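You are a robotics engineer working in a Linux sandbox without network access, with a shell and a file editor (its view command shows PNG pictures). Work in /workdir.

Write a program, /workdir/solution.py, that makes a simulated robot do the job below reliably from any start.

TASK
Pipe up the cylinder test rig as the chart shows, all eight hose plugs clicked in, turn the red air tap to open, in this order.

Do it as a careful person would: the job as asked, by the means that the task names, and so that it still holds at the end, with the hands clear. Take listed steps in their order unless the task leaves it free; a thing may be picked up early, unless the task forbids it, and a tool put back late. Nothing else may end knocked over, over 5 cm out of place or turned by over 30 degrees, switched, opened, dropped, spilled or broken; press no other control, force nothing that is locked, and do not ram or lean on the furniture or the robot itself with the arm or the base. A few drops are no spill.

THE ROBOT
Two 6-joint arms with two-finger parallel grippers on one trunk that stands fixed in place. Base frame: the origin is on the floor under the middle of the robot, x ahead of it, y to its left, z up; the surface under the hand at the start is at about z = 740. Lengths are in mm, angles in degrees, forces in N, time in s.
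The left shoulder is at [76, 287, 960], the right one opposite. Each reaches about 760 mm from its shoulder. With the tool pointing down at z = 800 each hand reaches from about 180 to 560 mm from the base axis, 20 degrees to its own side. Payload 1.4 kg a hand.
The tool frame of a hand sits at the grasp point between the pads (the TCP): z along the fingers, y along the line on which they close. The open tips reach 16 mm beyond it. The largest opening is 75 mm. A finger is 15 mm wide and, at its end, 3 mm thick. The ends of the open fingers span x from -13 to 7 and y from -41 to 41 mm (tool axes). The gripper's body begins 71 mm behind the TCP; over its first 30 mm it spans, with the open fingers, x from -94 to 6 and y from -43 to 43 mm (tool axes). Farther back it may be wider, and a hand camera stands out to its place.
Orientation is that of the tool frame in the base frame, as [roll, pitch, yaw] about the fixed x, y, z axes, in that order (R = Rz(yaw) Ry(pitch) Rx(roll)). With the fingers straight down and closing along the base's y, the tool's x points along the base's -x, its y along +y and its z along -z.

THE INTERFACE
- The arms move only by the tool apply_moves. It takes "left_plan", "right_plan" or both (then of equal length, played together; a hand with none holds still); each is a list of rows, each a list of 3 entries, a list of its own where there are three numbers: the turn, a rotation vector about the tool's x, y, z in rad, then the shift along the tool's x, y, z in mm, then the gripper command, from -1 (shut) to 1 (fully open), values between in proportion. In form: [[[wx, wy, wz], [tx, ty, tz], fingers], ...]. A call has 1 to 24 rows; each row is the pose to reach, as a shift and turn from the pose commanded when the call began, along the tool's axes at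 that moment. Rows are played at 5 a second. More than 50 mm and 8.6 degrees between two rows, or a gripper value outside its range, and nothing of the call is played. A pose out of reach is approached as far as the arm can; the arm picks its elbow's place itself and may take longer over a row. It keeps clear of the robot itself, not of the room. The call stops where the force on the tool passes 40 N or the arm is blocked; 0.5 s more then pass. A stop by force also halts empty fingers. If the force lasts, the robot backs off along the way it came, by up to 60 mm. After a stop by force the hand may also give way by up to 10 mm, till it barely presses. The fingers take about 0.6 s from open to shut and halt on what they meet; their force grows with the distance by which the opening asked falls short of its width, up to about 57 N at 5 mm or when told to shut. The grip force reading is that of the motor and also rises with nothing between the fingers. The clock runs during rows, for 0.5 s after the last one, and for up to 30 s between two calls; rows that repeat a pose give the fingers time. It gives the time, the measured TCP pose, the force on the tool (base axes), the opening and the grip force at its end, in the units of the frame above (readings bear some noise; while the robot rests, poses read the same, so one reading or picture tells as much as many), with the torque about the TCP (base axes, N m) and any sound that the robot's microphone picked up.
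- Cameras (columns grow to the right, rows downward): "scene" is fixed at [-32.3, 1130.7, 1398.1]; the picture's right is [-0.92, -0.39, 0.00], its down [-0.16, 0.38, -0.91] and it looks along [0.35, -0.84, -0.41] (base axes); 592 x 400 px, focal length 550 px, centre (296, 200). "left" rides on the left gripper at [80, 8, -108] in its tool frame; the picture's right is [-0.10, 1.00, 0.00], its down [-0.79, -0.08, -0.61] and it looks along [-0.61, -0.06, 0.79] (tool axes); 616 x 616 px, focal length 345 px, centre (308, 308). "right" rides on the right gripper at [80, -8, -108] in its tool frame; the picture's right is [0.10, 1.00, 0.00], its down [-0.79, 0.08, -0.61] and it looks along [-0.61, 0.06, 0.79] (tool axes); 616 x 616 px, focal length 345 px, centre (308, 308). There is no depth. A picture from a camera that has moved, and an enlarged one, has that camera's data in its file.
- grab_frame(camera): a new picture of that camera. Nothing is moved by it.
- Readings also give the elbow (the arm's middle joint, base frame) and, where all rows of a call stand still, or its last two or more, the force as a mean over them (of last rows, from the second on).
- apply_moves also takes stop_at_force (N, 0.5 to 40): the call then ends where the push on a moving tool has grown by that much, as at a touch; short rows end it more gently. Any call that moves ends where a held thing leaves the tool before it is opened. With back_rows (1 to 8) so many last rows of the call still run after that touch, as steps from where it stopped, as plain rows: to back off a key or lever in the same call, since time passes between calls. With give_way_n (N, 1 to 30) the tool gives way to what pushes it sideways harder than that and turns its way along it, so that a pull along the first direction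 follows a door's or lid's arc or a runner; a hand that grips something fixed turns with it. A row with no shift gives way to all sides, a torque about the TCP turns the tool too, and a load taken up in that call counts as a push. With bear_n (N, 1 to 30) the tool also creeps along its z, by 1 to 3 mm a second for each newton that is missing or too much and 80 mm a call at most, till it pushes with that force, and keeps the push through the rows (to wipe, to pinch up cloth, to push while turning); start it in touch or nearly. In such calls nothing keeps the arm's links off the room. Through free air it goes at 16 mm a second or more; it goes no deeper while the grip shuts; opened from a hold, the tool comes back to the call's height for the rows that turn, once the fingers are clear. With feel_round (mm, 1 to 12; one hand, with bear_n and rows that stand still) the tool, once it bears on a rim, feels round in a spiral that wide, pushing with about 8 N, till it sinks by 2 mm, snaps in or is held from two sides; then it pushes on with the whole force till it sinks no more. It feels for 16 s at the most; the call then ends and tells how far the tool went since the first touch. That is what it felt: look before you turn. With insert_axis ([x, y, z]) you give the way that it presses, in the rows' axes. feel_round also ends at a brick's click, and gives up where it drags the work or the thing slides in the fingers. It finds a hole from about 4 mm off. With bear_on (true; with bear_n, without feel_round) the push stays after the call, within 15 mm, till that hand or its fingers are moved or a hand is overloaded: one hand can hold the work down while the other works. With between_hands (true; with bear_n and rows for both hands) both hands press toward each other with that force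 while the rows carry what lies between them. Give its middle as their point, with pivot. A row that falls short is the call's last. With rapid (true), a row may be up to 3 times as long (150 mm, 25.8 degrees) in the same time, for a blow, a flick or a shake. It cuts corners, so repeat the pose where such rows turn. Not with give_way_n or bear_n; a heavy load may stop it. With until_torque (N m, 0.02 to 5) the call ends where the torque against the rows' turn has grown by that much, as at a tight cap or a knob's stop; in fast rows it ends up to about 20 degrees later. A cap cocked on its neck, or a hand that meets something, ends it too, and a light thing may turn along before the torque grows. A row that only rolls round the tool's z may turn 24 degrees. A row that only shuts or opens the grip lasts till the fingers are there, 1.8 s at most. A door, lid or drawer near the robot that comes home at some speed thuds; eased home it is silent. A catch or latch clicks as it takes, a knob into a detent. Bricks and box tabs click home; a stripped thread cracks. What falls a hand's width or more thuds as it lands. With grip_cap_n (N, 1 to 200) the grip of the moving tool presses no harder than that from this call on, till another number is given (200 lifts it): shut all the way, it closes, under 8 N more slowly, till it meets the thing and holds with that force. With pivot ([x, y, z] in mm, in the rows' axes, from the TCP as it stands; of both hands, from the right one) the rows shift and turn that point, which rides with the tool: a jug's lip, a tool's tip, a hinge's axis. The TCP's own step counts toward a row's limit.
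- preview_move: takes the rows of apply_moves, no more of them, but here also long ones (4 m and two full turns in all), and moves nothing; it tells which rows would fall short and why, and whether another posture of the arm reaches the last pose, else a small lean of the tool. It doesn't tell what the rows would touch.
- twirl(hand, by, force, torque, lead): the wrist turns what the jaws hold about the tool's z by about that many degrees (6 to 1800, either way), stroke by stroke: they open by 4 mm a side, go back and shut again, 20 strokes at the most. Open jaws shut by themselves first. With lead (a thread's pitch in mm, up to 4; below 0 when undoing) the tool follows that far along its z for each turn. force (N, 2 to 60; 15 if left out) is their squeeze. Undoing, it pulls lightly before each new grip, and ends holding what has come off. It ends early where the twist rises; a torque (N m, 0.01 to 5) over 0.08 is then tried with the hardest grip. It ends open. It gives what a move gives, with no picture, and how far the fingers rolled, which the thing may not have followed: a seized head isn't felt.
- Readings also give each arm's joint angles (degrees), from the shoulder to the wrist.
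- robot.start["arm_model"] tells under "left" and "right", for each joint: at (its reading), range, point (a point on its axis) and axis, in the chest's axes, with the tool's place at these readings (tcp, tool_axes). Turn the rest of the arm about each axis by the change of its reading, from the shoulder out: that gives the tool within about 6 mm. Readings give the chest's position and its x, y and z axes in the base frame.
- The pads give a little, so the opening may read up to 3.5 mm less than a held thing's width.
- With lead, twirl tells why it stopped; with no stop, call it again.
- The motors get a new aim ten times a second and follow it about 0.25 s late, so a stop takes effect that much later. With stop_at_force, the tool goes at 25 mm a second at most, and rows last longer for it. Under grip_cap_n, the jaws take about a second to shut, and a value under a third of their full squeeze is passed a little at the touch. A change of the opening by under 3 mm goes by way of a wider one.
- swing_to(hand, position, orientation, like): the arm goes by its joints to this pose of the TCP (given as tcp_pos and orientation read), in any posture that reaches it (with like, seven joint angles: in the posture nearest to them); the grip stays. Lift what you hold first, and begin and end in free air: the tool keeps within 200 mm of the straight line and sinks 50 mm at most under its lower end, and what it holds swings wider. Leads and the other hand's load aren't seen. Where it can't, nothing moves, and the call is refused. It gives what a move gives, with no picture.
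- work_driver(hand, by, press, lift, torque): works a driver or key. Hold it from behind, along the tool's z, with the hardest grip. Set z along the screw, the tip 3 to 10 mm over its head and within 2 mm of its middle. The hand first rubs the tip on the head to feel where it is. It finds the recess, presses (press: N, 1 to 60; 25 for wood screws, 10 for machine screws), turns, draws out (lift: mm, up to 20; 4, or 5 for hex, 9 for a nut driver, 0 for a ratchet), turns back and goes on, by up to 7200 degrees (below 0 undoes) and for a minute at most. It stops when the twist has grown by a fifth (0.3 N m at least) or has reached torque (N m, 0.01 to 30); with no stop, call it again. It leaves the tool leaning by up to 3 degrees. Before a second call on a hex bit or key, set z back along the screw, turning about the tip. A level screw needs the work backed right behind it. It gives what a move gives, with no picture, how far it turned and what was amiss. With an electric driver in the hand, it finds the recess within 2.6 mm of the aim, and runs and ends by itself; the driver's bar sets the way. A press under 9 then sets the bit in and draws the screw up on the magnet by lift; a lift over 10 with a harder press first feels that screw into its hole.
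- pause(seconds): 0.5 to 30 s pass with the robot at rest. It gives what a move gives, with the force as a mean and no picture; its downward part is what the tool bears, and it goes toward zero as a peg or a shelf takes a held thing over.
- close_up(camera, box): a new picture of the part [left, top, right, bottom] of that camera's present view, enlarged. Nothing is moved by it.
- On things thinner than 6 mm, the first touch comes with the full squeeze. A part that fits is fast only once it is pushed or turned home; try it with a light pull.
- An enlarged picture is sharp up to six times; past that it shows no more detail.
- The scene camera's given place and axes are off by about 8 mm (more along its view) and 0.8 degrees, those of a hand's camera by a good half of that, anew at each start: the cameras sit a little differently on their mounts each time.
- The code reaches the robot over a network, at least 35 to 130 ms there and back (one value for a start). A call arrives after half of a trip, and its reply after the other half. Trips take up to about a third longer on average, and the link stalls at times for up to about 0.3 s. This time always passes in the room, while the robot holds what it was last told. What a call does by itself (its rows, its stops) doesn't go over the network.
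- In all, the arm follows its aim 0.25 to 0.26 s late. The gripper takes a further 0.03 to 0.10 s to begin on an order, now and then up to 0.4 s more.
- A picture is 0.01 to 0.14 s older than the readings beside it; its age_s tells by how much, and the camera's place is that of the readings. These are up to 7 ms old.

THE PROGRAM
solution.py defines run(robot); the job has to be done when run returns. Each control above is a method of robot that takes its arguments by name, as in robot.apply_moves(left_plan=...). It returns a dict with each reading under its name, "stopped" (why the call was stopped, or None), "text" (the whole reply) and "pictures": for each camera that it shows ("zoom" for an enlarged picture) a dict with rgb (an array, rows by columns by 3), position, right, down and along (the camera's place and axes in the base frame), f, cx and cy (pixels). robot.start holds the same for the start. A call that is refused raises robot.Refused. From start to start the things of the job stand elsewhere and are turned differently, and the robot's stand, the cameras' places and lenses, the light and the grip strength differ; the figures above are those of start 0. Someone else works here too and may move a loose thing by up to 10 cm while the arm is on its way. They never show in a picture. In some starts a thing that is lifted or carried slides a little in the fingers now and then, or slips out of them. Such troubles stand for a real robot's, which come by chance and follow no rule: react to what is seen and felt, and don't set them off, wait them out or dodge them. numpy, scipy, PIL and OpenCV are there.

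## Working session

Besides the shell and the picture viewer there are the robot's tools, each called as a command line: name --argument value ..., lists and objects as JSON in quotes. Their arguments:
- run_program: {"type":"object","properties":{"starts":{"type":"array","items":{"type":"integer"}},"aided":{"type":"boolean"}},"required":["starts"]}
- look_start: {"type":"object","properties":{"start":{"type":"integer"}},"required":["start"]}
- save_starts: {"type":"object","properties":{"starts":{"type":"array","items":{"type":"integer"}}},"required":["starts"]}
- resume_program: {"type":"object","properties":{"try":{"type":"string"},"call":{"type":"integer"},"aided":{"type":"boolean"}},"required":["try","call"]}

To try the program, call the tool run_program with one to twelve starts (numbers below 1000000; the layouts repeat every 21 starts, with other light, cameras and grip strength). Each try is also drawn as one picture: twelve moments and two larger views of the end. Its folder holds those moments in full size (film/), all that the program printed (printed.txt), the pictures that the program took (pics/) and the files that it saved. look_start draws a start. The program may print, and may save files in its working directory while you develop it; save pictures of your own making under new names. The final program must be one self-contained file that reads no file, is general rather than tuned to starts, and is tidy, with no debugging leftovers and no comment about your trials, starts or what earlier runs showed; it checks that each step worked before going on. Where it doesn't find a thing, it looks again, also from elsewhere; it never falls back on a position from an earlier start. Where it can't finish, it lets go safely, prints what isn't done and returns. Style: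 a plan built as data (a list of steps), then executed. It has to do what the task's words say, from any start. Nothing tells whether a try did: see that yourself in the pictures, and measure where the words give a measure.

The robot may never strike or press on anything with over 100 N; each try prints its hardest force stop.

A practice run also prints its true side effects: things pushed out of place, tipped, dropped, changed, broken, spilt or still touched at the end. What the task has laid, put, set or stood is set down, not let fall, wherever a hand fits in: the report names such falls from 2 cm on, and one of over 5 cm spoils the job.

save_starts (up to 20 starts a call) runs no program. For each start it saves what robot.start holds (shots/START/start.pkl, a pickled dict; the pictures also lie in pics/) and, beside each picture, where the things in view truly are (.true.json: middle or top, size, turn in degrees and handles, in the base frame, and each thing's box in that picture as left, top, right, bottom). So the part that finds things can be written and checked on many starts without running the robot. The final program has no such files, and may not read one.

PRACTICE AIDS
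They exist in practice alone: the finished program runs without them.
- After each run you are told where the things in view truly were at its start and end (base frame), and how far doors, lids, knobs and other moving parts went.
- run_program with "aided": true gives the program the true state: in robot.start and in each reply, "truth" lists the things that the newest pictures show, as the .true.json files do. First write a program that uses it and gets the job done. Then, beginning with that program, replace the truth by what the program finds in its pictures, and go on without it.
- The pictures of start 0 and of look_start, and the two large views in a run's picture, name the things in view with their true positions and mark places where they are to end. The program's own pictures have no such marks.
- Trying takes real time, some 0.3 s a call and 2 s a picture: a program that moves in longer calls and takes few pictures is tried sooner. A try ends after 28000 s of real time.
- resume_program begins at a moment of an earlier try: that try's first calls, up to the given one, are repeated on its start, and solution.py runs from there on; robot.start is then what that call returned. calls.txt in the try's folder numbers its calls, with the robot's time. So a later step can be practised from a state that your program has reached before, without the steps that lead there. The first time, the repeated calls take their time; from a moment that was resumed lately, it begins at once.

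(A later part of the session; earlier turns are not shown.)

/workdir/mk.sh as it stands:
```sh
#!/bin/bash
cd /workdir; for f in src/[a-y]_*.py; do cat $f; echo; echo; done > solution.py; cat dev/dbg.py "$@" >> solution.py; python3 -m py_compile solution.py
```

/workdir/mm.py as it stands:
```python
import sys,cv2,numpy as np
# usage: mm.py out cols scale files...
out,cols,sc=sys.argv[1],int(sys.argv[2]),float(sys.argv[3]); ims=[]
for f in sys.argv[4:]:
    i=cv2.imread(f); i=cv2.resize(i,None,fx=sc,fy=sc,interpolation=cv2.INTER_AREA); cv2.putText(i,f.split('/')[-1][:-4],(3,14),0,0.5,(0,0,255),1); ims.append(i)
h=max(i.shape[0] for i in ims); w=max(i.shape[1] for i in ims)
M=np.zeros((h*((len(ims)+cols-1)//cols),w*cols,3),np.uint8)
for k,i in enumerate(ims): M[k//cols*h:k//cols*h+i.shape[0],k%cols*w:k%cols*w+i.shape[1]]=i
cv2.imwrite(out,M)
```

View /workdir/view/a.png

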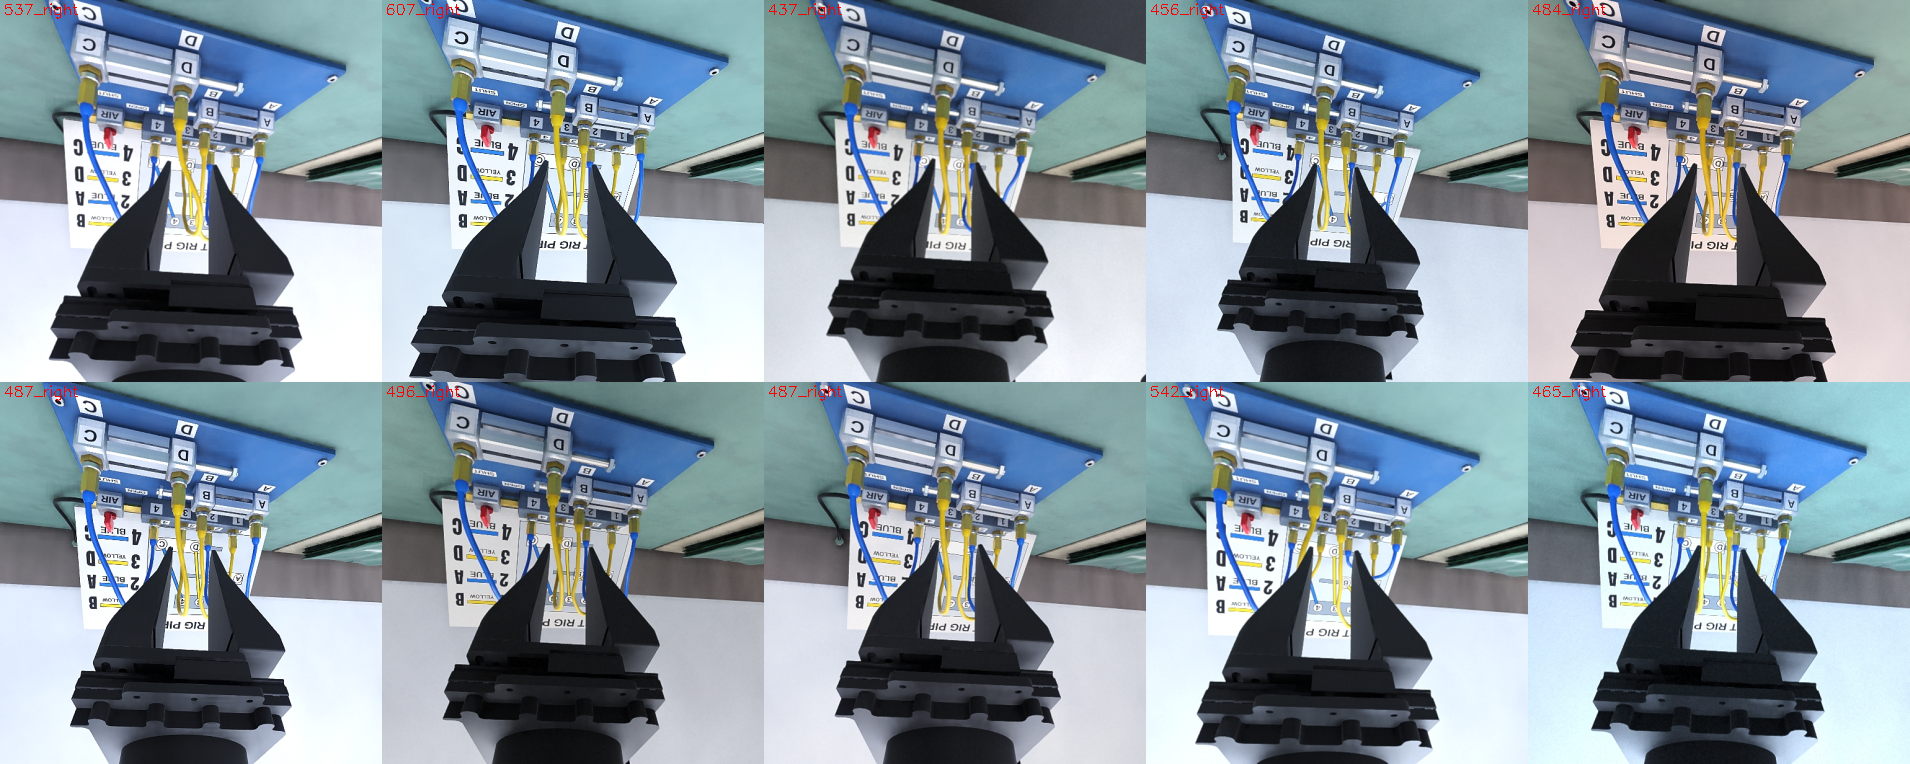

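View /workdir/view/b.png

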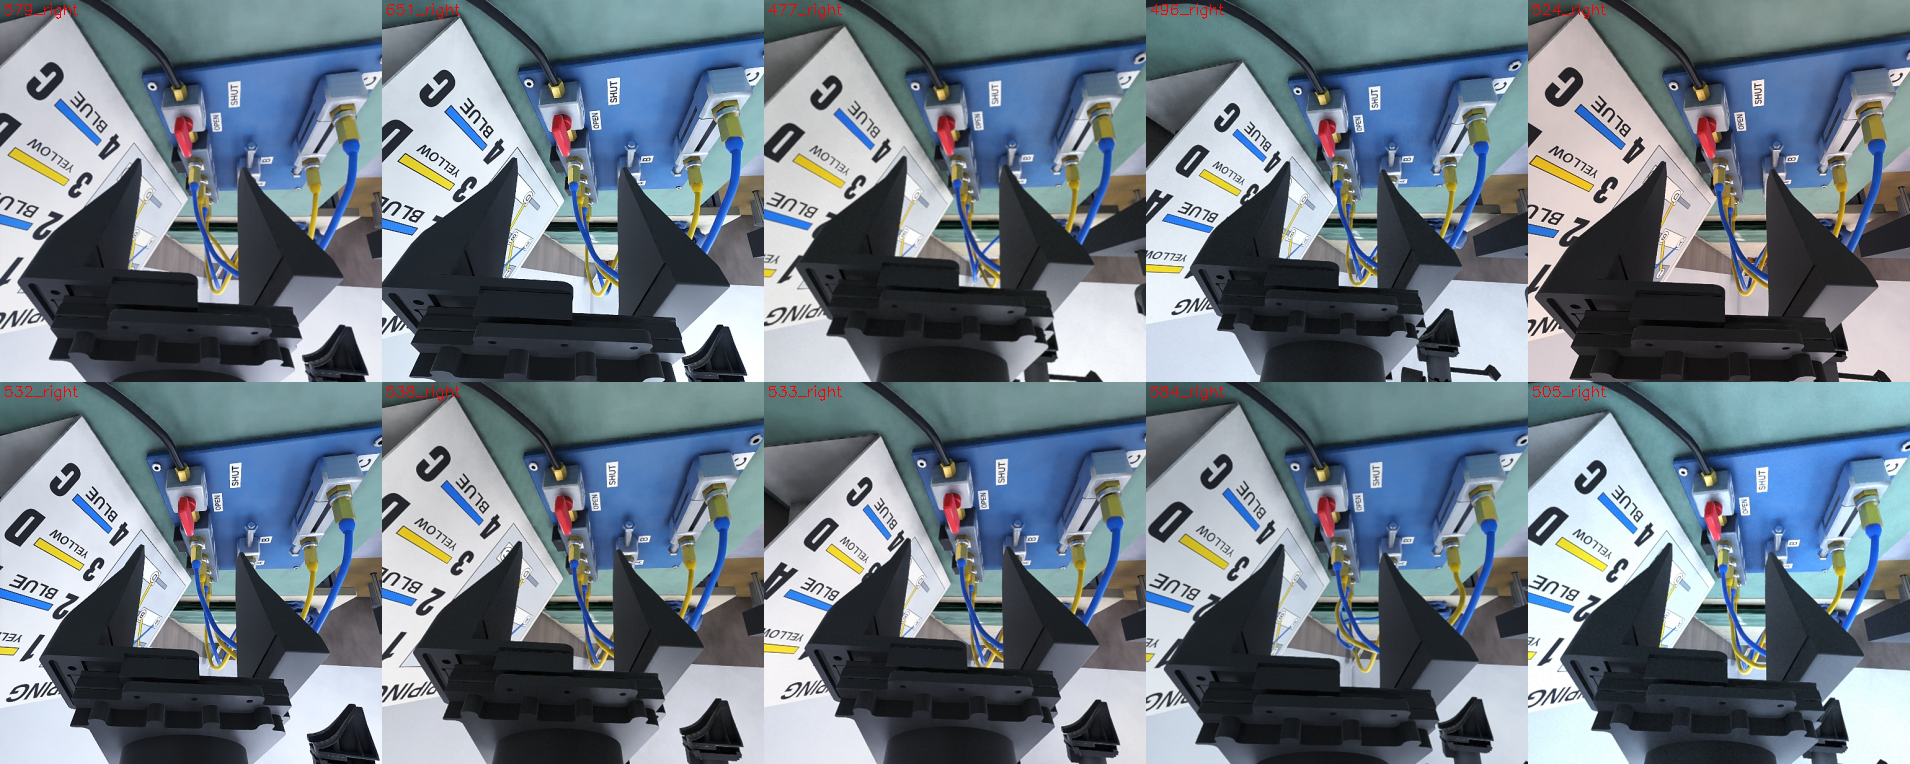

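run_program --starts '[84,85,86,89,90,91,93,95,97,98,101]'

```text
start 84: the program ran to its end; ended at 617 s after 432 calls; force stops 0; side effects: none; picture: runs/045_start84/film.png
truly, at the start (base frame, mm): yellow air hose middle [432.0, 359.0, 744.0]; yellow hose plug middle [346.0, 400.0, 748.0], turned 81.0 degrees; yellow hose plug middle [337.0, 347.0, 748.0], turned 81.0 degrees; blue air hose middle [396.0, 261.0, 744.0]; blue hose plug middle [305.0, 291.0, 748.0], turned 88.0 degrees; blue hose plug middle [303.0, 237.0, 748.0], turned 88.0 degrees; yellow air hose middle [396.0, -195.0, 744.0]; yellow hose plug middle [318.0, -139.0, 748.0], turned 71.0 degrees; yellow hose plug middle [300.0, -190.0, 748.0], turned 71.0 degrees; blue air hose middle [554.0, -289.0, 744.0]; blue hose plug middle [477.0, -233.0, 748.0], turned 71.0 degrees; blue hose plug middle [459.0, -284.0, 748.0], turned 70.0 degrees; red air tap middle [516.0, -55.0, 796.0], turned to 0.0 degrees (shut 0.0, open -90.0); valve bonnet middle [331.0, -422.0, 767.0], turned 90.0 degrees; piping chart middle [679.0, 63.0, 873.0], turned -92.0 degrees; valve bonnet middle [394.0, -420.0, 767.0], turned 85.0 degrees
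truly, at the end (base frame, mm): yellow air hose middle [489.0, 124.0, 895.0]; yellow hose plug middle [519.0, 170.0, 806.0], turned 28.0 degrees; yellow hose plug middle [444.0, 85.0, 806.0], turned 132.0 degrees; blue air hose middle [489.0, 148.0, 894.0]; blue hose plug middle [444.0, 175.0, 806.0], turned 26.0 degrees; blue hose plug middle [519.0, 120.0, 806.0], turned 106.0 degrees; yellow air hose middle [445.0, 58.0, 892.0]; yellow hose plug middle [369.0, 35.0, 806.0], turned 148.0 degrees; yellow hose plug middle [519.0, 70.0, 806.0], turned 162.0 degrees; blue air hose middle [443.0, -10.0, 890.0]; blue hose plug middle [370.0, -55.0, 806.0], turned 160.0 degrees; blue hose plug middle [519.0, 20.0, 806.0], turned -161.0 degrees; red air tap middle [519.0, -52.0, 796.0], turned to -90.0 degrees (shut 0.0, open -90.0); valve bonnet middle [331.0, -422.0, 767.0], turned 90.0 degrees; valve bonnet middle [394.0, -420.0, 767.0], turned 85.0 degrees; valve body middle [330.0, -487.0, 764.0], turned -83.0 degrees
truly, parts that move: red air tap turns from 0 (shut) to -90 (open) degrees: 0 at the start, -90 to 0 on the way, -90 at the end
The rig is piped up and the tap is open.

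start 85: the program ran to its end; ended at 681 s after 488 calls; force stops 0; side effects: none; picture: runs/045_start85/film.png
truly, at the start (base frame, mm): yellow air hose middle [467.0, 310.0, 747.0]; yellow hose plug middle [405.0, 384.0, 748.0], turned 56.0 degrees; yellow hose plug middle [379.0, 342.0, 749.0], turned 54.0 degrees; blue air hose middle [398.0, 296.0, 744.0]; blue hose plug middle [309.0, 332.0, 748.0], turned 83.0 degrees; blue hose plug middle [304.0, 279.0, 748.0], turned 84.0 degrees; yellow air hose middle [389.0, -146.0, 744.0]; yellow hose plug middle [294.0, -136.0, 748.0], turned 100.0 degrees; yellow hose plug middle [303.0, -189.0, 748.0], turned 100.0 degrees; blue air hose middle [426.0, -258.0, 744.0]; blue hose plug middle [331.0, -256.0, 748.0], turned 105.0 degrees; blue hose plug middle [345.0, -308.0, 748.0], turned 105.0 degrees; red air tap middle [516.0, -55.0, 796.0], turned to 0.0 degrees (shut 0.0, open -90.0); valve bonnet middle [394.0, -420.0, 767.0], turned 85.0 degrees; valve bonnet middle [454.0, -422.0, 767.0], turned 91.0 degrees; valve bonnet middle [331.0, -422.0, 767.0], turned 90.0 degrees
truly, at the end (base frame, mm): yellow air hose middle [489.0, 124.0, 895.0]; yellow hose plug middle [519.0, 170.0, 806.0], turned 28.0 degrees; yellow hose plug middle [444.0, 85.0, 806.0], turned 131.0 degrees; blue air hose middle [489.0, 149.0, 895.0]; blue hose plug middle [444.0, 175.0, 806.0], turned 27.0 degrees; blue hose plug middle [519.0, 120.0, 806.0], turned 110.0 degrees; yellow air hose middle [444.0, 58.0, 892.0]; yellow hose plug middle [369.0, 35.0, 806.0], turned 148.0 degrees; yellow hose plug middle [518.0, 70.0, 806.0], turned 164.0 degrees; blue air hose middle [443.0, -10.0, 890.0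]; blue hose plug middle [369.0, -55.0, 806.0], turned 160.0 degrees; blue hose plug middle [519.0, 20.0, 806.0], turned -163.0 degrees; red air tap middle [519.0, -52.0, 796.0], turned to -90.0 degrees (shut 0.0, open -90.0); valve bonnet middle [331.0, -422.0, 767.0], turned 90.0 degrees; valve bonnet middle [394.0, -420.0, 767.0], turned 85.0 degrees; valve body middle [330.0, -487.0, 764.0], turned -83.0 degrees
truly, parts that move: red air tap turns from 0 (shut) to -90 (open) degrees: 0 at the start, -90 to 0 on the way, -90 at the end
blue hose into A: the blue plug has slipped out of the fingers
The rig is piped up and the tap is open.

start 86: the program ran to its end; ended at 689 s after 476 calls; force stops 0; side effects: none; picture: runs/045_start86/film.png
truly, at the start (base frame, mm): yellow air hose middle [380.0, 282.0, 744.0]; yellow hose plug middle [287.0, 306.0, 748.0], turned 92.0 degrees; yellow hose plug middle [289.0, 252.0, 748.0], turned 92.0 degrees; blue air hose middle [334.0, 180.0, 744.0]; blue hose plug middle [240.0, 195.0, 748.0], turned 97.0 degrees; blue hose plug middle [247.0, 141.0, 748.0], turned 97.0 degrees; yellow air hose middle [374.0, -263.0, 744.0]; yellow hose plug middle [284.0, -232.0, 748.0], turned 88.0 degrees; yellow hose plug middle [281.0, -286.0, 748.0], turned 87.0 degrees; blue air hose middle [482.0, -416.0, 744.0]; blue hose plug middle [410.0, -353.0, 748.0], turned 65.0 degrees; blue hose plug middle [387.0, -401.0, 748.0], turned 64.0 degrees; red air tap middle [466.0, -155.0, 796.0], turned to 0.0 degrees (shut 0.0, open -90.0); blue t-shirt middle [218.0, 553.0, 766.0], its own corners (two of the hem, then the upper outer ends) [[329.0, 500.0, 742.0], [207.0, 477.0, 742.0], [311.0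, 623.0, 751.0], [305.0, 425.0, 741.0]], the middle of its top edge [117.0, 519.0, 743.0], 17% lying open; folded green t-shirt middle [527.0, 541.0, 769.0], turned -89.0 degrees; valve bonnet middle [281.0, -522.0, 767.0], turned 90.0 degrees
truly, at the end (base frame, mm): yellow air hose middle [439.0, 25.0, 895.0]; yellow hose plug middle [469.0, 70.0, 806.0], turned 25.0 degrees; yellow hose plug middle [394.0, -15.0, 806.0], turned 128.0 degrees; blue air hose middle [438.0, 49.0, 895.0]; blue hose plug middle [394.0, 75.0, 806.0], turned 26.0 degrees; blue hose plug middle [469.0, 20.0, 806.0], turned 105.0 degrees; yellow air hose middle [395.0, -42.0, 892.0]; yellow hose plug middle [319.0, -65.0, 806.0], turned 148.0 degrees; yellow hose plug middle [469.0, -30.0, 806.0], turned 163.0 degrees; blue air hose middle [393.0, -110.0, 890.0]; blue hose plug middle [319.0, -155.0, 806.0], turned 160.0 degrees; blue hose plug middle [469.0, -80.0, 806.0], turned -163.0 degrees; red air tap middle [469.0, -152.0, 796.0], turned to -90.0 degrees (shut 0.0, open -90.0); valve bonnet middle [281.0, -522.0, 767.0], turned 90.0 degrees; valve bonnet middle [344.0, -519.0, 767.0], turned 85.0 degrees; valve bonnet middle [404.0, -522.0, 767.0], turned 92.0 degrees
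truly, parts that move: red air tap turns from 0 (shut) to -90 (open) degrees: 0 at the start, -90 to 0 on the way, -90 at the end
blue hose into C: the blue plug has slipped out of the fingers
The rig is piped up and the tap is open.

start 89: the program ran to its end; ended at 608 s after 457 calls; force stops 0; side effects: none; picture: runs/045_start89/film.png
truly, at the start (base frame, mm): yellow air hose middle [451.0, 242.0, 744.0]; yellow hose plug middle [357.0, 260.0, 748.0], turned 96.0 degrees; yellow hose plug middle [362.0, 206.0, 748.0], turned 95.0 degrees; blue air hose middle [457.0, 115.0, 744.0]; blue hose plug middle [365.0, 139.0, 748.0], turned 92.0 degrees; blue hose plug middle [367.0, 85.0, 748.0], turned 92.0 degrees; yellow air hose middle [500.0, -334.0, 744.0]; yellow hose plug middle [424.0, -275.0, 748.0], turned 69.0 degrees; yellow hose plug middle [405.0, -326.0, 748.0], turned 68.0 degrees; blue air hose middle [520.0, -437.0, 744.0]; blue hose plug middle [431.0, -405.0, 748.0], turned 87.0 degrees; blue hose plug middle [428.0, -459.0, 748.0], turned 87.0 degrees; red air tap middle [566.0, -205.0, 796.0], turned to 0.0 degrees (shut 0.0, open -90.0); blue t-shirt middle [318.0, 503.0, 766.0], its own corners (two of the hem, then the upper outer ends) [[429.0, 450.0, 742.0], [308.0, 427.0, 742.0], [411.0, 573.0, 751.0], [405.0, 375.0, 741.0]], the middle of its top edge [217.0, 469.0, 743.0], 17% lying open; valve bonnet middle [381.0, -572.0, 767.0], turned 90.0 degrees; valve bonnet middle [444.0, -570.0, 767.0], turned 85.0 degrees
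truly, at the end (base frame, mm): yellow air hose middle [539.0, -25.0, 896.0]; yellow hose plug middle [569.0, 20.0, 806.0], turned 27.0 degrees; yellow hose plug middle [494.0, -65.0, 806.0], turned 121.0 degrees; blue air hose middle [538.0, -2.0, 894.0]; blue hose plug middle [494.0, 25.0, 806.0], turned 26.0 degrees; blue hose plug middle [569.0, -30.0, 806.0], turned 95.0 degrees; yellow air hose middle [495.0, -92.0, 892.0]; yellow hose plug middle [419.0, -115.0, 806.0], turned 148.0 degrees; yellow hose plug middle [569.0, -80.0, 806.0], turned 160.0 degrees; blue air hose middle [494.0, -161.0, 890.0]; blue hose plug middle [419.0, -205.0, 806.0], turned 159.0 degrees; blue hose plug middle [569.0, -130.0, 806.0], turned 178.0 degrees; red air tap middle [569.0, -202.0, 796.0], turned to -90.0 degrees (shut 0.0, open -90.0); blue t-shirt middle [318.0, 503.0, 766.0], its own corners (two of the hem, then the upper outer ends) [[429.0, 450.0, 742.0], [308.0, 427.0, 742.0], [411.0, 573.0, 751.0], [405.0, 375.0, 741.0]], the middle of its top edge [217.0, 469.0, 743.0], 17% lying open; valve bonnet middle [381.0, -572.0, 767.0], turned 90.0 degrees; valve bonnet middle [444.0, -570.0, 767.0], turned 85.0 degrees
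truly, parts that move: red air tap turns from 0 (shut) to -90 (open) degrees: 0 at the start, -90 to 0 on the way, -90 at the end
The rig is piped up and the tap is open.

start 90: the program ran to its end; ended at 670 s after 479 calls; force stops 0; side effects: none; picture: runs/045_start90/film.png
truly, at the start (base frame, mm): yellow air hose middle [441.0, 338.0, 744.0]; yellow hose plug middle [363.0, 392.0, 748.0], turned 73.0 degrees; yellow hose plug middle [345.0, 341.0, 748.0], turned 71.0 degrees; blue air hose middle [530.0, 331.0, 746.0]; blue hose plug middle [435.0, 326.0, 749.0], turned 108.0 degrees; blue hose plug middle [453.0, 274.0, 748.0], turned 110.0 degrees; yellow air hose middle [434.0, -129.0, 744.0]; yellow hose plug middle [337.0, -133.0, 748.0], turned 110.0 degrees; yellow hose plug middle [356.0, -183.0, 748.0], turned 110.0 degrees; blue air hose middle [565.0, -208.0, 744.0]; blue hose plug middle [470.0, -216.0, 748.0], turned 111.0 degrees; blue hose plug middle [490.0, -267.0, 748.0], turned 111.0 degrees; red air tap middle [566.0, -55.0, 796.0], turned to 0.0 degrees (shut 0.0, open -90.0); valve bonnet middle [381.0, -422.0, 767.0], turned 90.0 degrees; valve bonnet middle [444.0, -420.0, 767.0], turned 85.0 degrees
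truly, at the end (base frame, mm): yellow air hose middle [539.0, 124.0, 895.0]; yellow hose plug middle [569.0, 170.0, 806.0], turned 24.0 degrees; yellow hose plug middle [494.0, 85.0, 806.0], turned 131.0 degrees; blue air hose middle [540.0, 148.0, 895.0]; blue hose plug middle [495.0, 175.0, 807.0], turned 27.0 degrees; blue hose plug middle [569.0, 120.0, 806.0], turned 109.0 degrees; yellow air hose middle [497.0, 56.0, 892.0]; yellow hose plug middle [420.0, 35.0, 807.0], turned 150.0 degrees; blue air hose middle [494.0, -11.0, 891.0]; blue hose plug middle [420.0, -55.0, 807.0], turned 159.0 degrees; blue hose plug middle [569.0, 20.0, 806.0], turned -168.0 degrees; red air tap middle [569.0, -52.0, 796.0], turned to -90.0 degrees (shut 0.0, open -90.0); valve bonnet middle [381.0, -422.0, 767.0], turned 90.0 degrees; valve body middle [380.0, -487.0, 764.0], turned -83.0 degrees; valve bonnet middle [444.0, -420.0, 767.0], turned 85.0 degrees; valve body middle [441.0, -489.0, 764.0], turned -92.0 degrees
truly, parts that move: red air tap turns from 0 (shut) to -90 (open) degrees: 0 at the start, -90 to 0 on the way, -90 at the end
The rig is piped up and the tap is open.

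start 91: the program ran to its end; ended at 673 s after 477 calls; force stops 0; side effects: none; picture: runs/045_start91/film.png
truly, at the start (base frame, mm): yellow air hose middle [461.0, 260.0, 745.0]; yellow hose plug middle [370.0, 290.0, 748.0], turned 89.0 degrees; yellow hose plug middle [369.0, 234.0, 748.0], turned 89.0 degrees; blue air hose middle [346.0, 225.0, 744.0]; blue hose plug middle [251.0, 225.0, 748.0], turned 106.0 degrees; blue hose plug middle [265.0, 174.0, 748.0], turned 106.0 degrees; yellow air hose middle [389.0, -242.0, 744.0]; yellow hose plug middle [298.0, -215.0, 748.0], turned 90.0 degrees; yellow hose plug middle [298.0, -269.0, 748.0], turned 90.0 degrees; blue air hose middle [423.0, -395.0, 744.0]; blue hose plug middle [328.0, -384.0, 748.0], turned 100.0 degrees; blue hose plug middle [338.0, -437.0, 748.0], turned 100.0 degrees; red air tap middle [466.0, -155.0, 796.0], turned to 0.0 degrees (shut 0.0, open -90.0); blue t-shirt middle [218.0, 553.0, 766.0], its own corners (two of the hem, then the upper outer ends) [[329.0, 500.0, 742.0], [208.0, 477.0, 742.0], [311.0, 623.0, 751.0], [305.0, 425.0, 741.0]], the middle of its top edge [117.0, 519.0, 743.0], 17% lying open; valve bonnet middle [344.0, -520.0, 767.0], turned 85.0 degrees; valve bonnet middle [281.0, -522.0, 767.0], turned 90.0 degrees
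truly, at the end (base frame, mm): yellow air hose middle [439.0, 24.0, 895.0]; yellow hose plug middle [469.0, 70.0, 806.0], turned 28.0 degrees; yellow hose plug middle [394.0, -15.0, 806.0], turned 128.0 degrees; blue air hose middle [438.0, 48.0, 894.0]; blue hose plug middle [394.0, 75.0, 806.0], turned 27.0 degrees; blue hose plug middle [469.0, 20.0, 806.0], turned 88.0 degrees; yellow air hose middle [395.0, -42.0, 892.0]; yellow hose plug middle [319.0, -65.0, 806.0], turned 148.0 degrees; yellow hose plug middle [469.0, -30.0, 806.0], turned 162.0 degrees; blue air hose middle [397.0, -110.0, 893.0]; blue hose plug middle [320.0, -155.0, 812.0], turned 158.0 degrees; blue hose plug middle [469.0, -80.0, 806.0], turned -178.0 degrees; red air tap middle [469.0, -152.0, 796.0], turned to -90.0 degrees (shut 0.0, open -90.0); valve bonnet middle [281.0, -522.0, 767.0], turned 90.0 degrees; valve bonnet middle [344.0, -520.0, 767.0], turned 85.0 degrees; blue t-shirt middle [218.0, 553.0, 766.0], its own corners (two of the hem, then the upper outer ends) [[329.0, 500.0, 742.0], [208.0, 477.0, 742.0], [311.0, 623.0, 751.0], [305.0, 425.0, 741.0]], the middle of its top edge [117.0, 519.0, 743.0], 17% lying open
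truly, parts that move: red air tap turns from 0 (shut) to -90 (open) degrees: 0 at the start, -90 to 0 on the way, -90 at the end
The rig is piped up and the tap is open.

start 93: the program ran to its end; ended at 662 s after 457 calls; force stops 0; side effects: none; picture: runs/045_start93/film.png
truly, at the start (base frame, mm): yellow air hose middle [478.0, 391.0, 744.0]; yellow hose plug middle [385.0, 411.0, 748.0], turned 94.0 degrees; yellow hose plug middle [389.0, 357.0, 748.0], turned 94.0 degrees; blue air hose middle [344.0, 246.0, 744.0]; blue hose plug middle [265.0, 292.0, 748.0], turned 70.0 degrees; blue hose plug middle [247.0, 242.0, 748.0], turned 70.0 degrees; yellow air hose middle [349.0, -121.0, 744.0]; yellow hose plug middle [250.0, -119.0, 748.0], turned 116.0 degrees; yellow hose plug middle [273.0, -167.0, 748.0], turned 116.0 degrees; blue air hose middle [379.0, -280.0, 744.0]; blue hose plug middle [293.0, -239.0, 748.0], turned 81.0 degrees; blue hose plug middle [284.0, -292.0, 748.0], turned 81.0 degrees; red air tap middle [466.0, -55.0, 796.0], turned to 0.0 degrees (shut 0.0, open -90.0); piping chart middle [641.0, 90.0, 873.0], turned -91.0 degrees; valve bonnet middle [281.0, -422.0, 767.0], turned 90.0 degrees; valve bonnet middle [344.0, -420.0, 767.0], turned 85.0 degrees
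truly, at the end (base frame, mm): yellow air hose middle [437.0, 128.0, 895.0]; yellow hose plug middle [469.0, 170.0, 806.0], turned 54.0 degrees; yellow hose plug middle [394.0, 85.0, 806.0], turned 120.0 degrees; blue air hose middle [461.0, 154.0, 870.0]; blue hose plug middle [394.0, 175.0, 806.0], turned 24.0 degrees; blue hose plug middle [469.0, 120.0, 806.0], turned 97.0 degrees; yellow air hose middle [403.0, 52.0, 891.0]; blue air hose middle [393.0, -10.0, 890.0]; blue hose plug middle [319.0, -55.0, 806.0], turned 160.0 degrees; blue hose plug middle [469.0, 20.0, 806.0], turned -163.0 degrees; red air tap middle [469.0, -52.0, 796.0], turned to -90.0 degrees (shut 0.0, open -90.0); valve bonnet middle [281.0, -422.0, 767.0], turned 90.0 degrees; valve bonnet middle [344.0, -420.0, 767.0], turned 85.0 degrees; valve body middle [280.0, -487.0, 764.0], turned -83.0 degrees; valve bonnet middle [404.0, -422.0, 767.0], turned 91.0 degrees; valve body middle [341.0, -489.0, 764.0], turned -92.0 degrees
truly, parts that move: red air tap turns from 0 (shut) to -90 (open) degrees: 0 at the start, -90 to 0 on the way, -90 at the end
The rig is piped up and the tap is open.

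start 95: the program ran to its end; ended at 571 s after 426 calls; force stops 0; side effects: none; picture: runs/045_start95/film.png
truly, at the start (base frame, mm): yellow air hose middle [503.0, 202.0, 744.0]; yellow hose plug middle [410.0, 223.0, 748.0], turned 93.0 degrees; yellow hose plug middle [413.0, 169.0, 748.0], turned 93.0 degrees; blue air hose middle [391.0, 152.0, 750.0]; blue hose plug middle [324.0, 213.0, 748.0], turned 58.0 degrees; blue hose plug middle [295.0, 168.0, 748.0], turned 58.0 degrees; yellow air hose middle [500.0, -278.0, 744.0]; yellow hose plug middle [410.0, -247.0, 748.0], turned 87.0 degrees; yellow hose plug middle [408.0, -301.0, 748.0], turned 87.0 degrees; blue air hose middle [518.0, -409.0, 744.0]; blue hose plug middle [426.0, -387.0, 748.0], turned 93.0 degrees; blue hose plug middle [428.0, -441.0, 748.0], turned 93.0 degrees; red air tap middle [516.0, -155.0, 796.0], turned to 0.0 degrees (shut 0.0, open -90.0); blue t-shirt middle [268.0, 553.0, 766.0], its own corners (two of the hem, then the upper outer ends) [[379.0, 500.0, 742.0], [258.0, 477.0, 742.0], [361.0, 623.0, 751.0], [355.0, 425.0, 741.0]], the middle of its top edge [167.0, 519.0, 743.0], 17% lying open; valve bonnet middle [331.0, -522.0, 767.0], turned 90.0 degrees; valve bonnet middle [394.0, -520.0, 767.0], turned 85.0 degrees
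truly, at the end (base frame, mm): yellow air hose middle [487.0, 28.0, 896.0]; yellow hose plug middle [519.0, 70.0, 806.0], turned 25.0 degrees; yellow hose plug middle [444.0, -15.0, 806.0], turned 126.0 degrees; blue air hose middle [508.0, 51.0, 876.0]; blue hose plug middle [444.0, 75.0, 806.0], turned 26.0 degrees; blue hose plug middle [519.0, 20.0, 806.0], turned 93.0 degrees; yellow air hose middle [445.0, -42.0, 892.0]; yellow hose plug middle [369.0, -65.0, 806.0], turned 148.0 degrees; yellow hose plug middle [519.0, -30.0, 806.0], turned 161.0 degrees; blue air hose middle [444.0, -110.0, 890.0]; blue hose plug middle [370.0, -155.0, 806.0], turned 160.0 degrees; blue hose plug middle [519.0, -80.0, 806.0], turned -174.0 degrees; red air tap middle [519.0, -152.0, 796.0], turned to -90.0 degrees (shut 0.0, open -90.0); valve bonnet middle [331.0, -522.0, 767.0], turned 90.0 degrees; valve bonnet middle [394.0, -520.0, 767.0], turned 85.0 degrees; valve body middle [330.0, -587.0, 764.0], turned -83.0 degrees
truly, parts that move: red air tap turns from 0 (shut) to -90 (open) degrees: 0 at the start, -90 to 0 on the way, -90 at the end
The rig is piped up and the tap is open.

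start 97: the program ran to its end; ended at 601 s after 436 calls; force stops 0; side effects: none; picture: runs/045_start97/film.png
truly, at the start (base frame, mm): yellow air hose middle [427.0, 269.0, 744.0]; yellow hose plug middle [333.0, 284.0, 748.0], turned 97.0 degrees; yellow hose plug middle [340.0, 231.0, 748.0], turned 97.0 degrees; blue air hose middle [503.0, 150.0, 744.0]; blue hose plug middle [419.0, 193.0, 748.0], turned 77.0 degrees; blue hose plug middle [407.0, 141.0, 748.0], turned 77.0 degrees; yellow air hose middle [434.0, -285.0, 744.0]; yellow hose plug middle [353.0, -234.0, 748.0], turned 74.0 degrees; yellow hose plug middle [338.0, -286.0, 748.0], turned 74.0 degrees; blue air hose middle [502.0, -393.0, 744.0]; blue hose plug middle [416.0, -351.0, 748.0], turned 80.0 degrees; blue hose plug middle [407.0, -404.0, 748.0], turned 80.0 degrees; red air tap middle [516.0, -155.0, 796.0], turned to 0.0 degrees (shut 0.0, open -90.0); blue t-shirt middle [268.0, 553.0, 766.0], its own corners (two of the hem, then the upper outer ends) [[379.0, 500.0, 742.0], [257.0, 477.0, 742.0], [361.0, 623.0, 751.0], [355.0, 425.0, 741.0]], the middle of its top edge [167.0, 519.0, 743.0], 17% lying open; valve bonnet middle [331.0, -522.0, 767.0], turned 90.0 degrees; folded green t-shirt middle [577.0, 541.0, 769.0], turned -89.0 degrees
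truly, at the end (base frame, mm): yellow air hose middle [480.0, 36.0, 895.0]; yellow hose plug middle [519.0, 70.0, 806.0], turned 28.0 degrees; yellow hose plug middle [444.0, -15.0, 806.0], turned 127.0 degrees; blue air hose middle [493.0, 42.0, 892.0]; blue hose plug middle [444.0, 75.0, 806.0], turned 25.0 degrees; blue hose plug middle [519.0, 20.0, 806.0], turned 95.0 degrees; yellow air hose middle [445.0, -42.0, 892.0]; yellow hose plug middle [369.0, -65.0, 806.0], turned 148.0 degrees; yellow hose plug middle [519.0, -30.0, 806.0], turned 162.0 degrees; blue air hose middle [445.0, -111.0, 890.0]; blue hose plug middle [370.0, -154.0, 807.0], turned 160.0 degrees; blue hose plug middle [519.0, -80.0, 806.0], turned 178.0 degrees; red air tap middle [519.0, -152.0, 796.0], turned to -90.0 degrees (shut 0.0, open -90.0); valve bonnet middle [331.0, -522.0, 767.0], turned 90.0 degrees; valve bonnet middle [394.0, -519.0, 767.0], turned 85.0 degrees; blue t-shirt middle [268.0, 553.0, 766.0], its own corners (two of the hem, then the upper outer ends) [[379.0, 500.0, 742.0], [257.0, 477.0, 742.0], [361.0, 623.0, 751.0], [355.0, 425.0, 741.0]], the middle of its top edge [167.0, 519.0, 743.0], 17% lying open
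truly, parts that move: red air tap turns from 0 (shut) to -90 (open) degrees: 0 at the start, -90 to 0 on the way, -90 at the end
The rig is piped up and the tap is open.

start 98: the program ran to its end; ended at 699 s after 489 calls; force stops 0; side effects: none; picture: runs/045_start98/film.png
truly, at the start (base frame, mm): yellow air hose middle [392.0, 362.0, 744.0]; yellow hose plug middle [300.0, 388.0, 748.0], turned 91.0 degrees; yellow hose plug middle [301.0, 334.0, 748.0], turned 91.0 degrees; blue air hose middle [531.0, 269.0, 744.0]; blue hose plug middle [445.0, 311.0, 748.0], turned 80.0 degrees; blue hose plug middle [436.0, 258.0, 748.0], turned 80.0 degrees; yellow air hose middle [405.0, -158.0, 744.0]; yellow hose plug middle [311.0, -141.0, 748.0], turned 96.0 degrees; yellow hose plug middle [317.0, -194.0, 748.0], turned 96.0 degrees; blue air hose middle [568.0, -262.0, 744.0]; blue hose plug middle [480.0, -226.0, 748.0], turned 84.0 degrees; blue hose plug middle [474.0, -279.0, 748.0], turned 84.0 degrees; red air tap middle [516.0, -55.0, 796.0], turned to 0.0 degrees (shut 0.0, open -90.0); valve bonnet middle [394.0, -420.0, 767.0], turned 85.0 degrees
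truly, at the end (base frame, mm): yellow air hose middle [489.0, 123.0, 895.0]; yellow hose plug middle [519.0, 170.0, 806.0], turned 27.0 degrees; yellow hose plug middle [444.0, 85.0, 806.0], turned 132.0 degrees; blue air hose middle [488.0, 148.0, 894.0]; blue hose plug middle [444.0, 175.0, 806.0], turned 26.0 degrees; blue hose plug middle [519.0, 120.0, 806.0], turned 99.0 degrees; yellow air hose middle [445.0, 58.0, 892.0]; yellow hose plug middle [370.0, 35.0, 807.0], turned 148.0 degrees; yellow hose plug middle [519.0, 70.0, 806.0], turned 161.0 degrees; blue air hose middle [445.0, -11.0, 890.0]; blue hose plug middle [370.0, -55.0, 806.0], turned 159.0 degrees; blue hose plug middle [519.0, 20.0, 806.0], turned 178.0 degrees; red air tap middle [519.0, -52.0, 796.0], turned to -90.0 degrees (shut 0.0, open -90.0); valve bonnet middle [331.0, -422.0, 767.0], turned 90.0 degrees; valve bonnet middle [394.0, -420.0, 767.0], turned 85.0 degrees; valve body middle [330.0, -487.0, 764.0], turned -83.0 degrees
truly, parts that move: red air tap turns from 0 (shut) to -90 (open) degrees: 0 at the start, -90 to 0 on the way, -90 at the end
blue hose into A: the blue plug has turned in the fingers
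The rig is piped up and the tap is open.

start 101: the program ran to its end; ended at 810 s after 565 calls; force stops 0; side effects: none; picture: runs/045_start101/film.png
truly, at the start (base frame, mm): yellow air hose middle [505.0, 412.0, 744.0]; yellow hose plug middle [418.0, 450.0, 748.0], turned 84.0 degrees; yellow hose plug middle [410.0, 396.0, 748.0], turned 83.0 degrees; blue air hose middle [582.0, 397.0, 747.0]; blue hose plug middle [490.0, 414.0, 749.0], turned 95.0 degrees; blue hose plug middle [493.0, 369.0, 748.0], turned 91.0 degrees; yellow air hose middle [410.0, -107.0, 750.0]; yellow hose plug middle [355.0, -40.0, 749.0], turned -152.0 degrees; yellow hose plug middle [337.0, -55.0, 748.0], turned -114.0 degrees; blue air hose middle [422.0, -140.0, 747.0]; blue hose plug middle [338.0, -200.0, 748.0], turned 143.0 degrees; blue hose plug middle [433.0, -245.0, 748.0], turned 169.0 degrees; red air tap middle [566.0, -5.0, 796.0], turned to 0.0 degrees (shut 0.0, open -90.0); valve bonnet middle [381.0, -372.0, 767.0], turned 90.0 degrees; valve bonnet middle [444.0, -370.0, 767.0], turned 85.0 degrees; valve bonnet middle [504.0, -372.0, 767.0], turned 91.0 degrees
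truly, at the end (base frame, mm): yellow air hose middle [539.0, 174.0, 895.0]; yellow hose plug middle [569.0, 220.0, 806.0], turned 27.0 degrees; yellow hose plug middle [494.0, 135.0, 806.0], turned 125.0 degrees; blue air hose middle [539.0, 198.0, 894.0]; blue hose plug middle [494.0, 225.0, 806.0], turned 26.0 degrees; blue hose plug middle [569.0, 170.0, 806.0], turned 101.0 degrees; yellow air hose middle [494.0, 101.0, 892.0]; yellow hose plug middle [420.0, 85.0, 806.0], turned -32.0 degrees; blue air hose middle [492.0, 40.0, 890.0]; blue hose plug middle [419.0, -5.0, 806.0], turned 160.0 degrees; blue hose plug middle [569.0, 70.0, 806.0], turned -153.0 degrees; red air tap middle [569.0, -2.0, 796.0], turned to -90.0 degrees (shut 0.0, open -90.0); valve bonnet middle [381.0, -372.0, 767.0], turned 90.0 degrees; valve body middle [380.0, -437.0, 764.0], turned -83.0 degrees; valve bonnet middle [444.0, -370.0, 767.0], turned 85.0 degrees; valve body middle [441.0, -439.0, 764.0], turned -92.0 degrees
truly, parts that move: red air tap turns from 0 (shut) to -90 (open) degrees: 0 at the start, -90 to 0 on the way, -90 at the end
blue hose into A: the blue plug has slipped out of the fingers
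The rig is piped up and the tap is open.
```

```bash
cd /workdir; grep -n -E 'grab_frame|close_up' runs/045_start91/calls.txt | tail -40 | tr '\n' ';'; echo; sed -n '345,395p' runs/045_start91/calls.txt | tr '\n' ';'; echo; ls runs/045_start91/pics/*.png | sort -t/ -k4 -n | tail -34 | xargs -n1 basename | tr '\n' ' '; cat runs/045_start91/pics/$(ls runs/045_start91/pics | grep json | sort -n | tail -1)
```

```text
280:280 397.2 s grab_frame;281:281 397.4 s close_up;284:284 404.4 s grab_frame;285:285 404.7 s close_up;289:289 409.1 s grab_frame;290:290 409.4 s close_up;307:307 431.2 s grab_frame;308:308 431.5 s close_up;311:311 436.1 s grab_frame;312:312 436.4 s close_up;325:325 457.2 s grab_frame;326:326 457.6 s close_up;343:343 480.9 s grab_frame;346:346 489.1 s grab_frame;350:350 500.4 s grab_frame;351:351 500.6 s close_up;360:360 510.9 s grab_frame;361:361 511.1 s close_up;364:364 517.9 s grab_frame;365:365 518.1 s close_up;369:369 522.6 s grab_frame;370:370 522.9 s close_up;398:398 555.5 s grab_frame;399:399 555.9 s close_up;402:402 560.2 s grab_frame;403:403 560.6 s close_up;406:406 564.7 s grab_frame;407:407 565.3 s close_up;419:419 582.0 s grab_frame;420:420 582.5 s close_up;437:437 608.7 s grab_frame;440:440 612.7 s grab_frame;443:443 616.7 s grab_frame;446:446 622.0 s grab_frame;450:450 629.7 s grab_frame;451:451 630.1 s close_up;463:463 652.1 s grab_frame;464:464 652.5 s close_up;475:475 668.6 s grab_frame;476:476 669.0 s close_up;
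345 489.1 s pause;346 489.1 s grab_frame;347 496.3 s apply_moves;348 499.3 s apply_moves;349 500.4 s pause;350 500.4 s grab_frame;351 500.6 s close_up;352 502.0 s apply_moves;353 503.6 s apply_moves;354 504.6 s apply_moves;355 505.6 s apply_moves;356 506.9 s apply_moves;357 508.3 s apply_moves;358 509.7 s apply_moves;359 510.8 s pause;360 510.9 s grab_frame;361 511.1 s close_up;362 516.7 s apply_moves;363 517.8 s pause;364 517.9 s grab_frame;365 518.1 s close_up;366 519.5 s apply_moves;367 521.4 s apply_moves;368 522.5 s pause;369 522.6 s grab_frame;370 522.9 s close_up;371 524.8 s apply_moves;372 526.0 s apply_moves;373 527.1 s apply_moves;374 528.2 s apply_moves;375 529.2 s apply_moves;376 530.2 s apply_moves;377 531.2 s apply_moves;378 533.0 s apply_moves;379 534.0 s apply_moves;380 535.1 s apply_moves;381 536.1 s apply_moves;382 537.1 s apply_moves;383 538.1 s apply_moves;384 539.1 s apply_moves;385 540.1 s apply_moves;386 541.1 s apply_moves;387 542.1 s apply_moves;388 543.5 s apply_moves;389 544.5 s apply_moves;390 545.5 s apply_moves;391 546.5 s apply_moves;392 547.9 s apply_moves;393 549.7 s apply_moves;394 550.9 s apply_moves;395 552.1 s apply_moves;
349_right.png 350_zoom.png 353_right.png 354_zoom.png 368_right.png 369_zoom.png 387_right.png 390_right.png 395_right.png 396_zoom.png 405_right.png 406_zoom.png 409_right.png 410_zoom.png 415_right.png 416_zoom.png 445_right.png 446_zoom.png 449_right.png 450_zoom.png 453_right.png 454_zoom.png 467_right.png 468_zoom.png 485_right.png 489_right.png 492_right.png 495_right.png 499_right.png 500_zoom.png 513_right.png 514_zoom.png 525_right.png 526_zoom.png {"position": [418.6, -332.4, 936.1], "right": [-0.9805, 0.1903, -0.0507], "down": [0.0212, 0.3579, 0.9335], "along": [0.1958, 0.9142, -0.3549], "f": 1518.7, "cx":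 352.0, "cy": 748.0, "age_s": 0.048}
```

```bash
cd /workdir && grep -h "press " runs/03[1-9]*/log.txt runs/043*/log.txt | wc -l; grep -h "press " runs/03[1-9]*/log.txt runs/043*/log.txt | awk '{n=gsub(/\(/,"("); print n, $3}' | sort | uniq -c; grep -h "press " runs/03[1-9]*/log.txt runs/043*/log.txt | awk '{n=gsub(/\(/,"("); if (n>10 || $3=="False") print}' | cut -c1-330 | head -30; grep -h heard runs/043*/log.txt | sed 's/.*{//' | sort | uniq -c
```

```text
184
      9 2 False
     85 7 True
     88 8 True
      2 9 True
  press A False [0.1 0.1 4.9] (3,-1,-0.8|6) (-1,-2,5.9|-4)
  press A False [0.8 0.4 3.8] (2,-0,-1.2|6) (-1,-0,5.0|-4)
  press A False [ 1.4 -1.8  3.3] (3,-1,-1.4|5) (0,-2,5.9|-4)
  press C False [2.5 1.  5.9] (2,1,-2.1|6) (-2,0,2.3|-4)
  press C False [1.4 2.8 3.4] (2,3,-2.1|5) (0,2,5.1|-2)
  press B False [-0.6  0.6  4. ] (2,-2,-1.1|6) (-1,0,1.2|-2)
  press B False [1.9 1.4 4.3] (2,2,-1.8|6) (0,3,4.4|-3)
  press 1 False [2.6 0.2 6. ] (5,0,-0.8|6) (3,-1,0.7|-2)
  press 1 False [ 0.1 -1.9  1.5] (0,-3,-0.9|5) (-1,-3,6.8|-3)
     40 'heard': 'snap'}
```

```bash
cd /workdir && P=runs/045_start91/pics; python3 mm.py view/a.png 4 0.7 $P/395_right.png $P/406_zoom.png $P/410_zoom.png $P/415_right.png $P/416_zoom.png $P/445_right.png $P/485_right.png $P/525_right.png; ./mk.sh dev/none.py
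```

```text
(no output)
```

View /workdir/view/a.png

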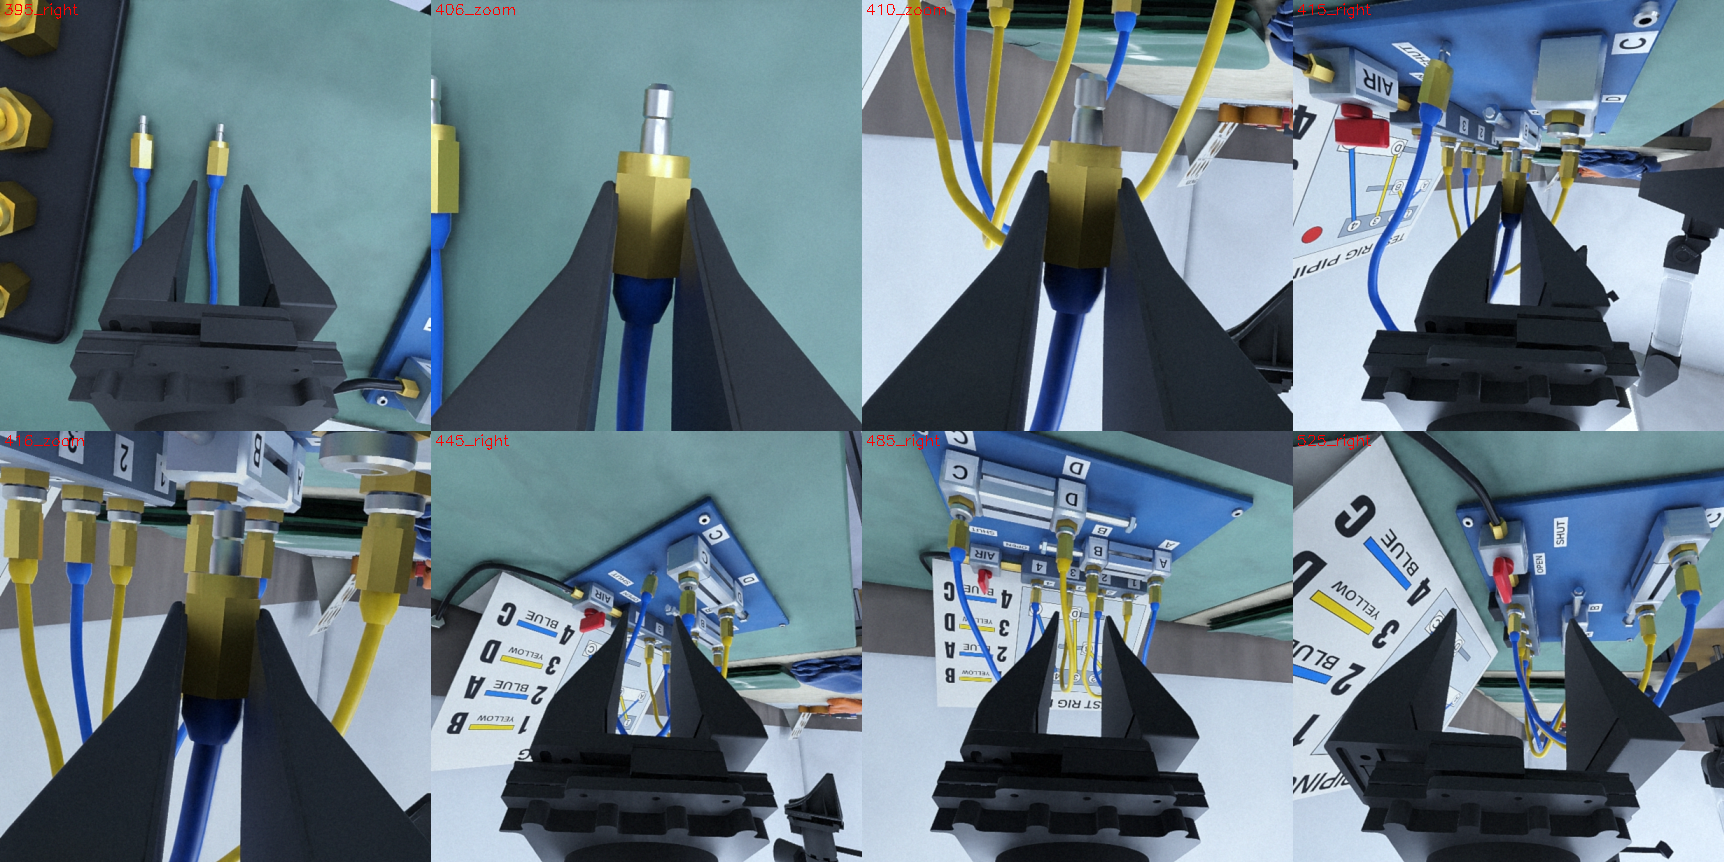

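run_program --starts '[91]' --aided true

```text
start 91: the program ran to its end; ended at 667 s after 463 calls; force stops 0; side effects: none; picture: runs/046_start91/film.png
truly, at the start (base frame, mm): yellow air hose middle [461.0, 260.0, 745.0]; yellow hose plug middle [370.0, 290.0, 748.0], turned 89.0 degrees; yellow hose plug middle [369.0, 234.0, 748.0], turned 89.0 degrees; blue air hose middle [346.0, 225.0, 744.0]; blue hose plug middle [251.0, 225.0, 748.0], turned 106.0 degrees; blue hose plug middle [265.0, 174.0, 748.0], turned 106.0 degrees; yellow air hose middle [389.0, -242.0, 744.0]; yellow hose plug middle [298.0, -215.0, 748.0], turned 90.0 degrees; yellow hose plug middle [298.0, -269.0, 748.0], turned 90.0 degrees; blue air hose middle [423.0, -395.0, 744.0]; blue hose plug middle [328.0, -384.0, 748.0], turned 100.0 degrees; blue hose plug middle [338.0, -437.0, 748.0], turned 100.0 degrees; red air tap middle [466.0, -155.0, 796.0], turned to 0.0 degrees (shut 0.0, open -90.0); blue t-shirt middle [218.0, 553.0, 766.0], its own corners (two of the hem, then the upper outer ends) [[329.0, 500.0, 742.0], [208.0, 477.0, 742.0], [311.0, 623.0, 751.0], [305.0, 425.0, 741.0]], the middle of its top edge [117.0, 519.0, 743.0], 17% lying open; valve bonnet middle [344.0, -520.0, 767.0], turned 85.0 degrees; valve bonnet middle [281.0, -522.0, 767.0], turned 90.0 degrees
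truly, at the end (base frame, mm): yellow air hose middle [439.0, 23.0, 895.0]; yellow hose plug middle [469.0, 70.0, 806.0], turned 25.0 degrees; yellow hose plug middle [394.0, -15.0, 806.0], turned 128.0 degrees; blue air hose middle [438.0, 48.0, 894.0]; blue hose plug middle [394.0, 75.0, 806.0], turned 26.0 degrees; blue hose plug middle [469.0, 20.0, 806.0], turned 96.0 degrees; yellow air hose middle [395.0, -42.0, 892.0]; yellow hose plug middle [320.0, -65.0, 806.0], turned 147.0 degrees; yellow hose plug middle [469.0, -30.0, 806.0], turned 162.0 degrees; blue air hose middle [395.0, -111.0, 890.0]; blue hose plug middle [320.0, -155.0, 807.0], turned 159.0 degrees; blue hose plug middle [469.0, -80.0, 806.0], turned -180.0 degrees; red air tap middle [469.0, -152.0, 796.0], turned to -90.0 degrees (shut 0.0, open -90.0); valve bonnet middle [281.0, -522.0, 767.0], turned 90.0 degrees; valve bonnet middle [344.0, -520.0, 767.0], turned 85.0 degrees; blue t-shirt middle [218.0, 553.0, 766.0], its own corners (two of the hem, then the upper outer ends) [[329.0, 500.0, 742.0], [208.0, 477.0, 742.0], [311.0, 623.0, 751.0], [305.0, 425.0, 741.0]], the middle of its top edge [117.0, 519.0, 743.0], 17% lying open
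truly, parts that move: red air tap turns from 0 (shut) to -90 (open) degrees: 0 at the start, -90 to 0 on the way, -90 at the end
The rig is piped up and the tap is open.
```

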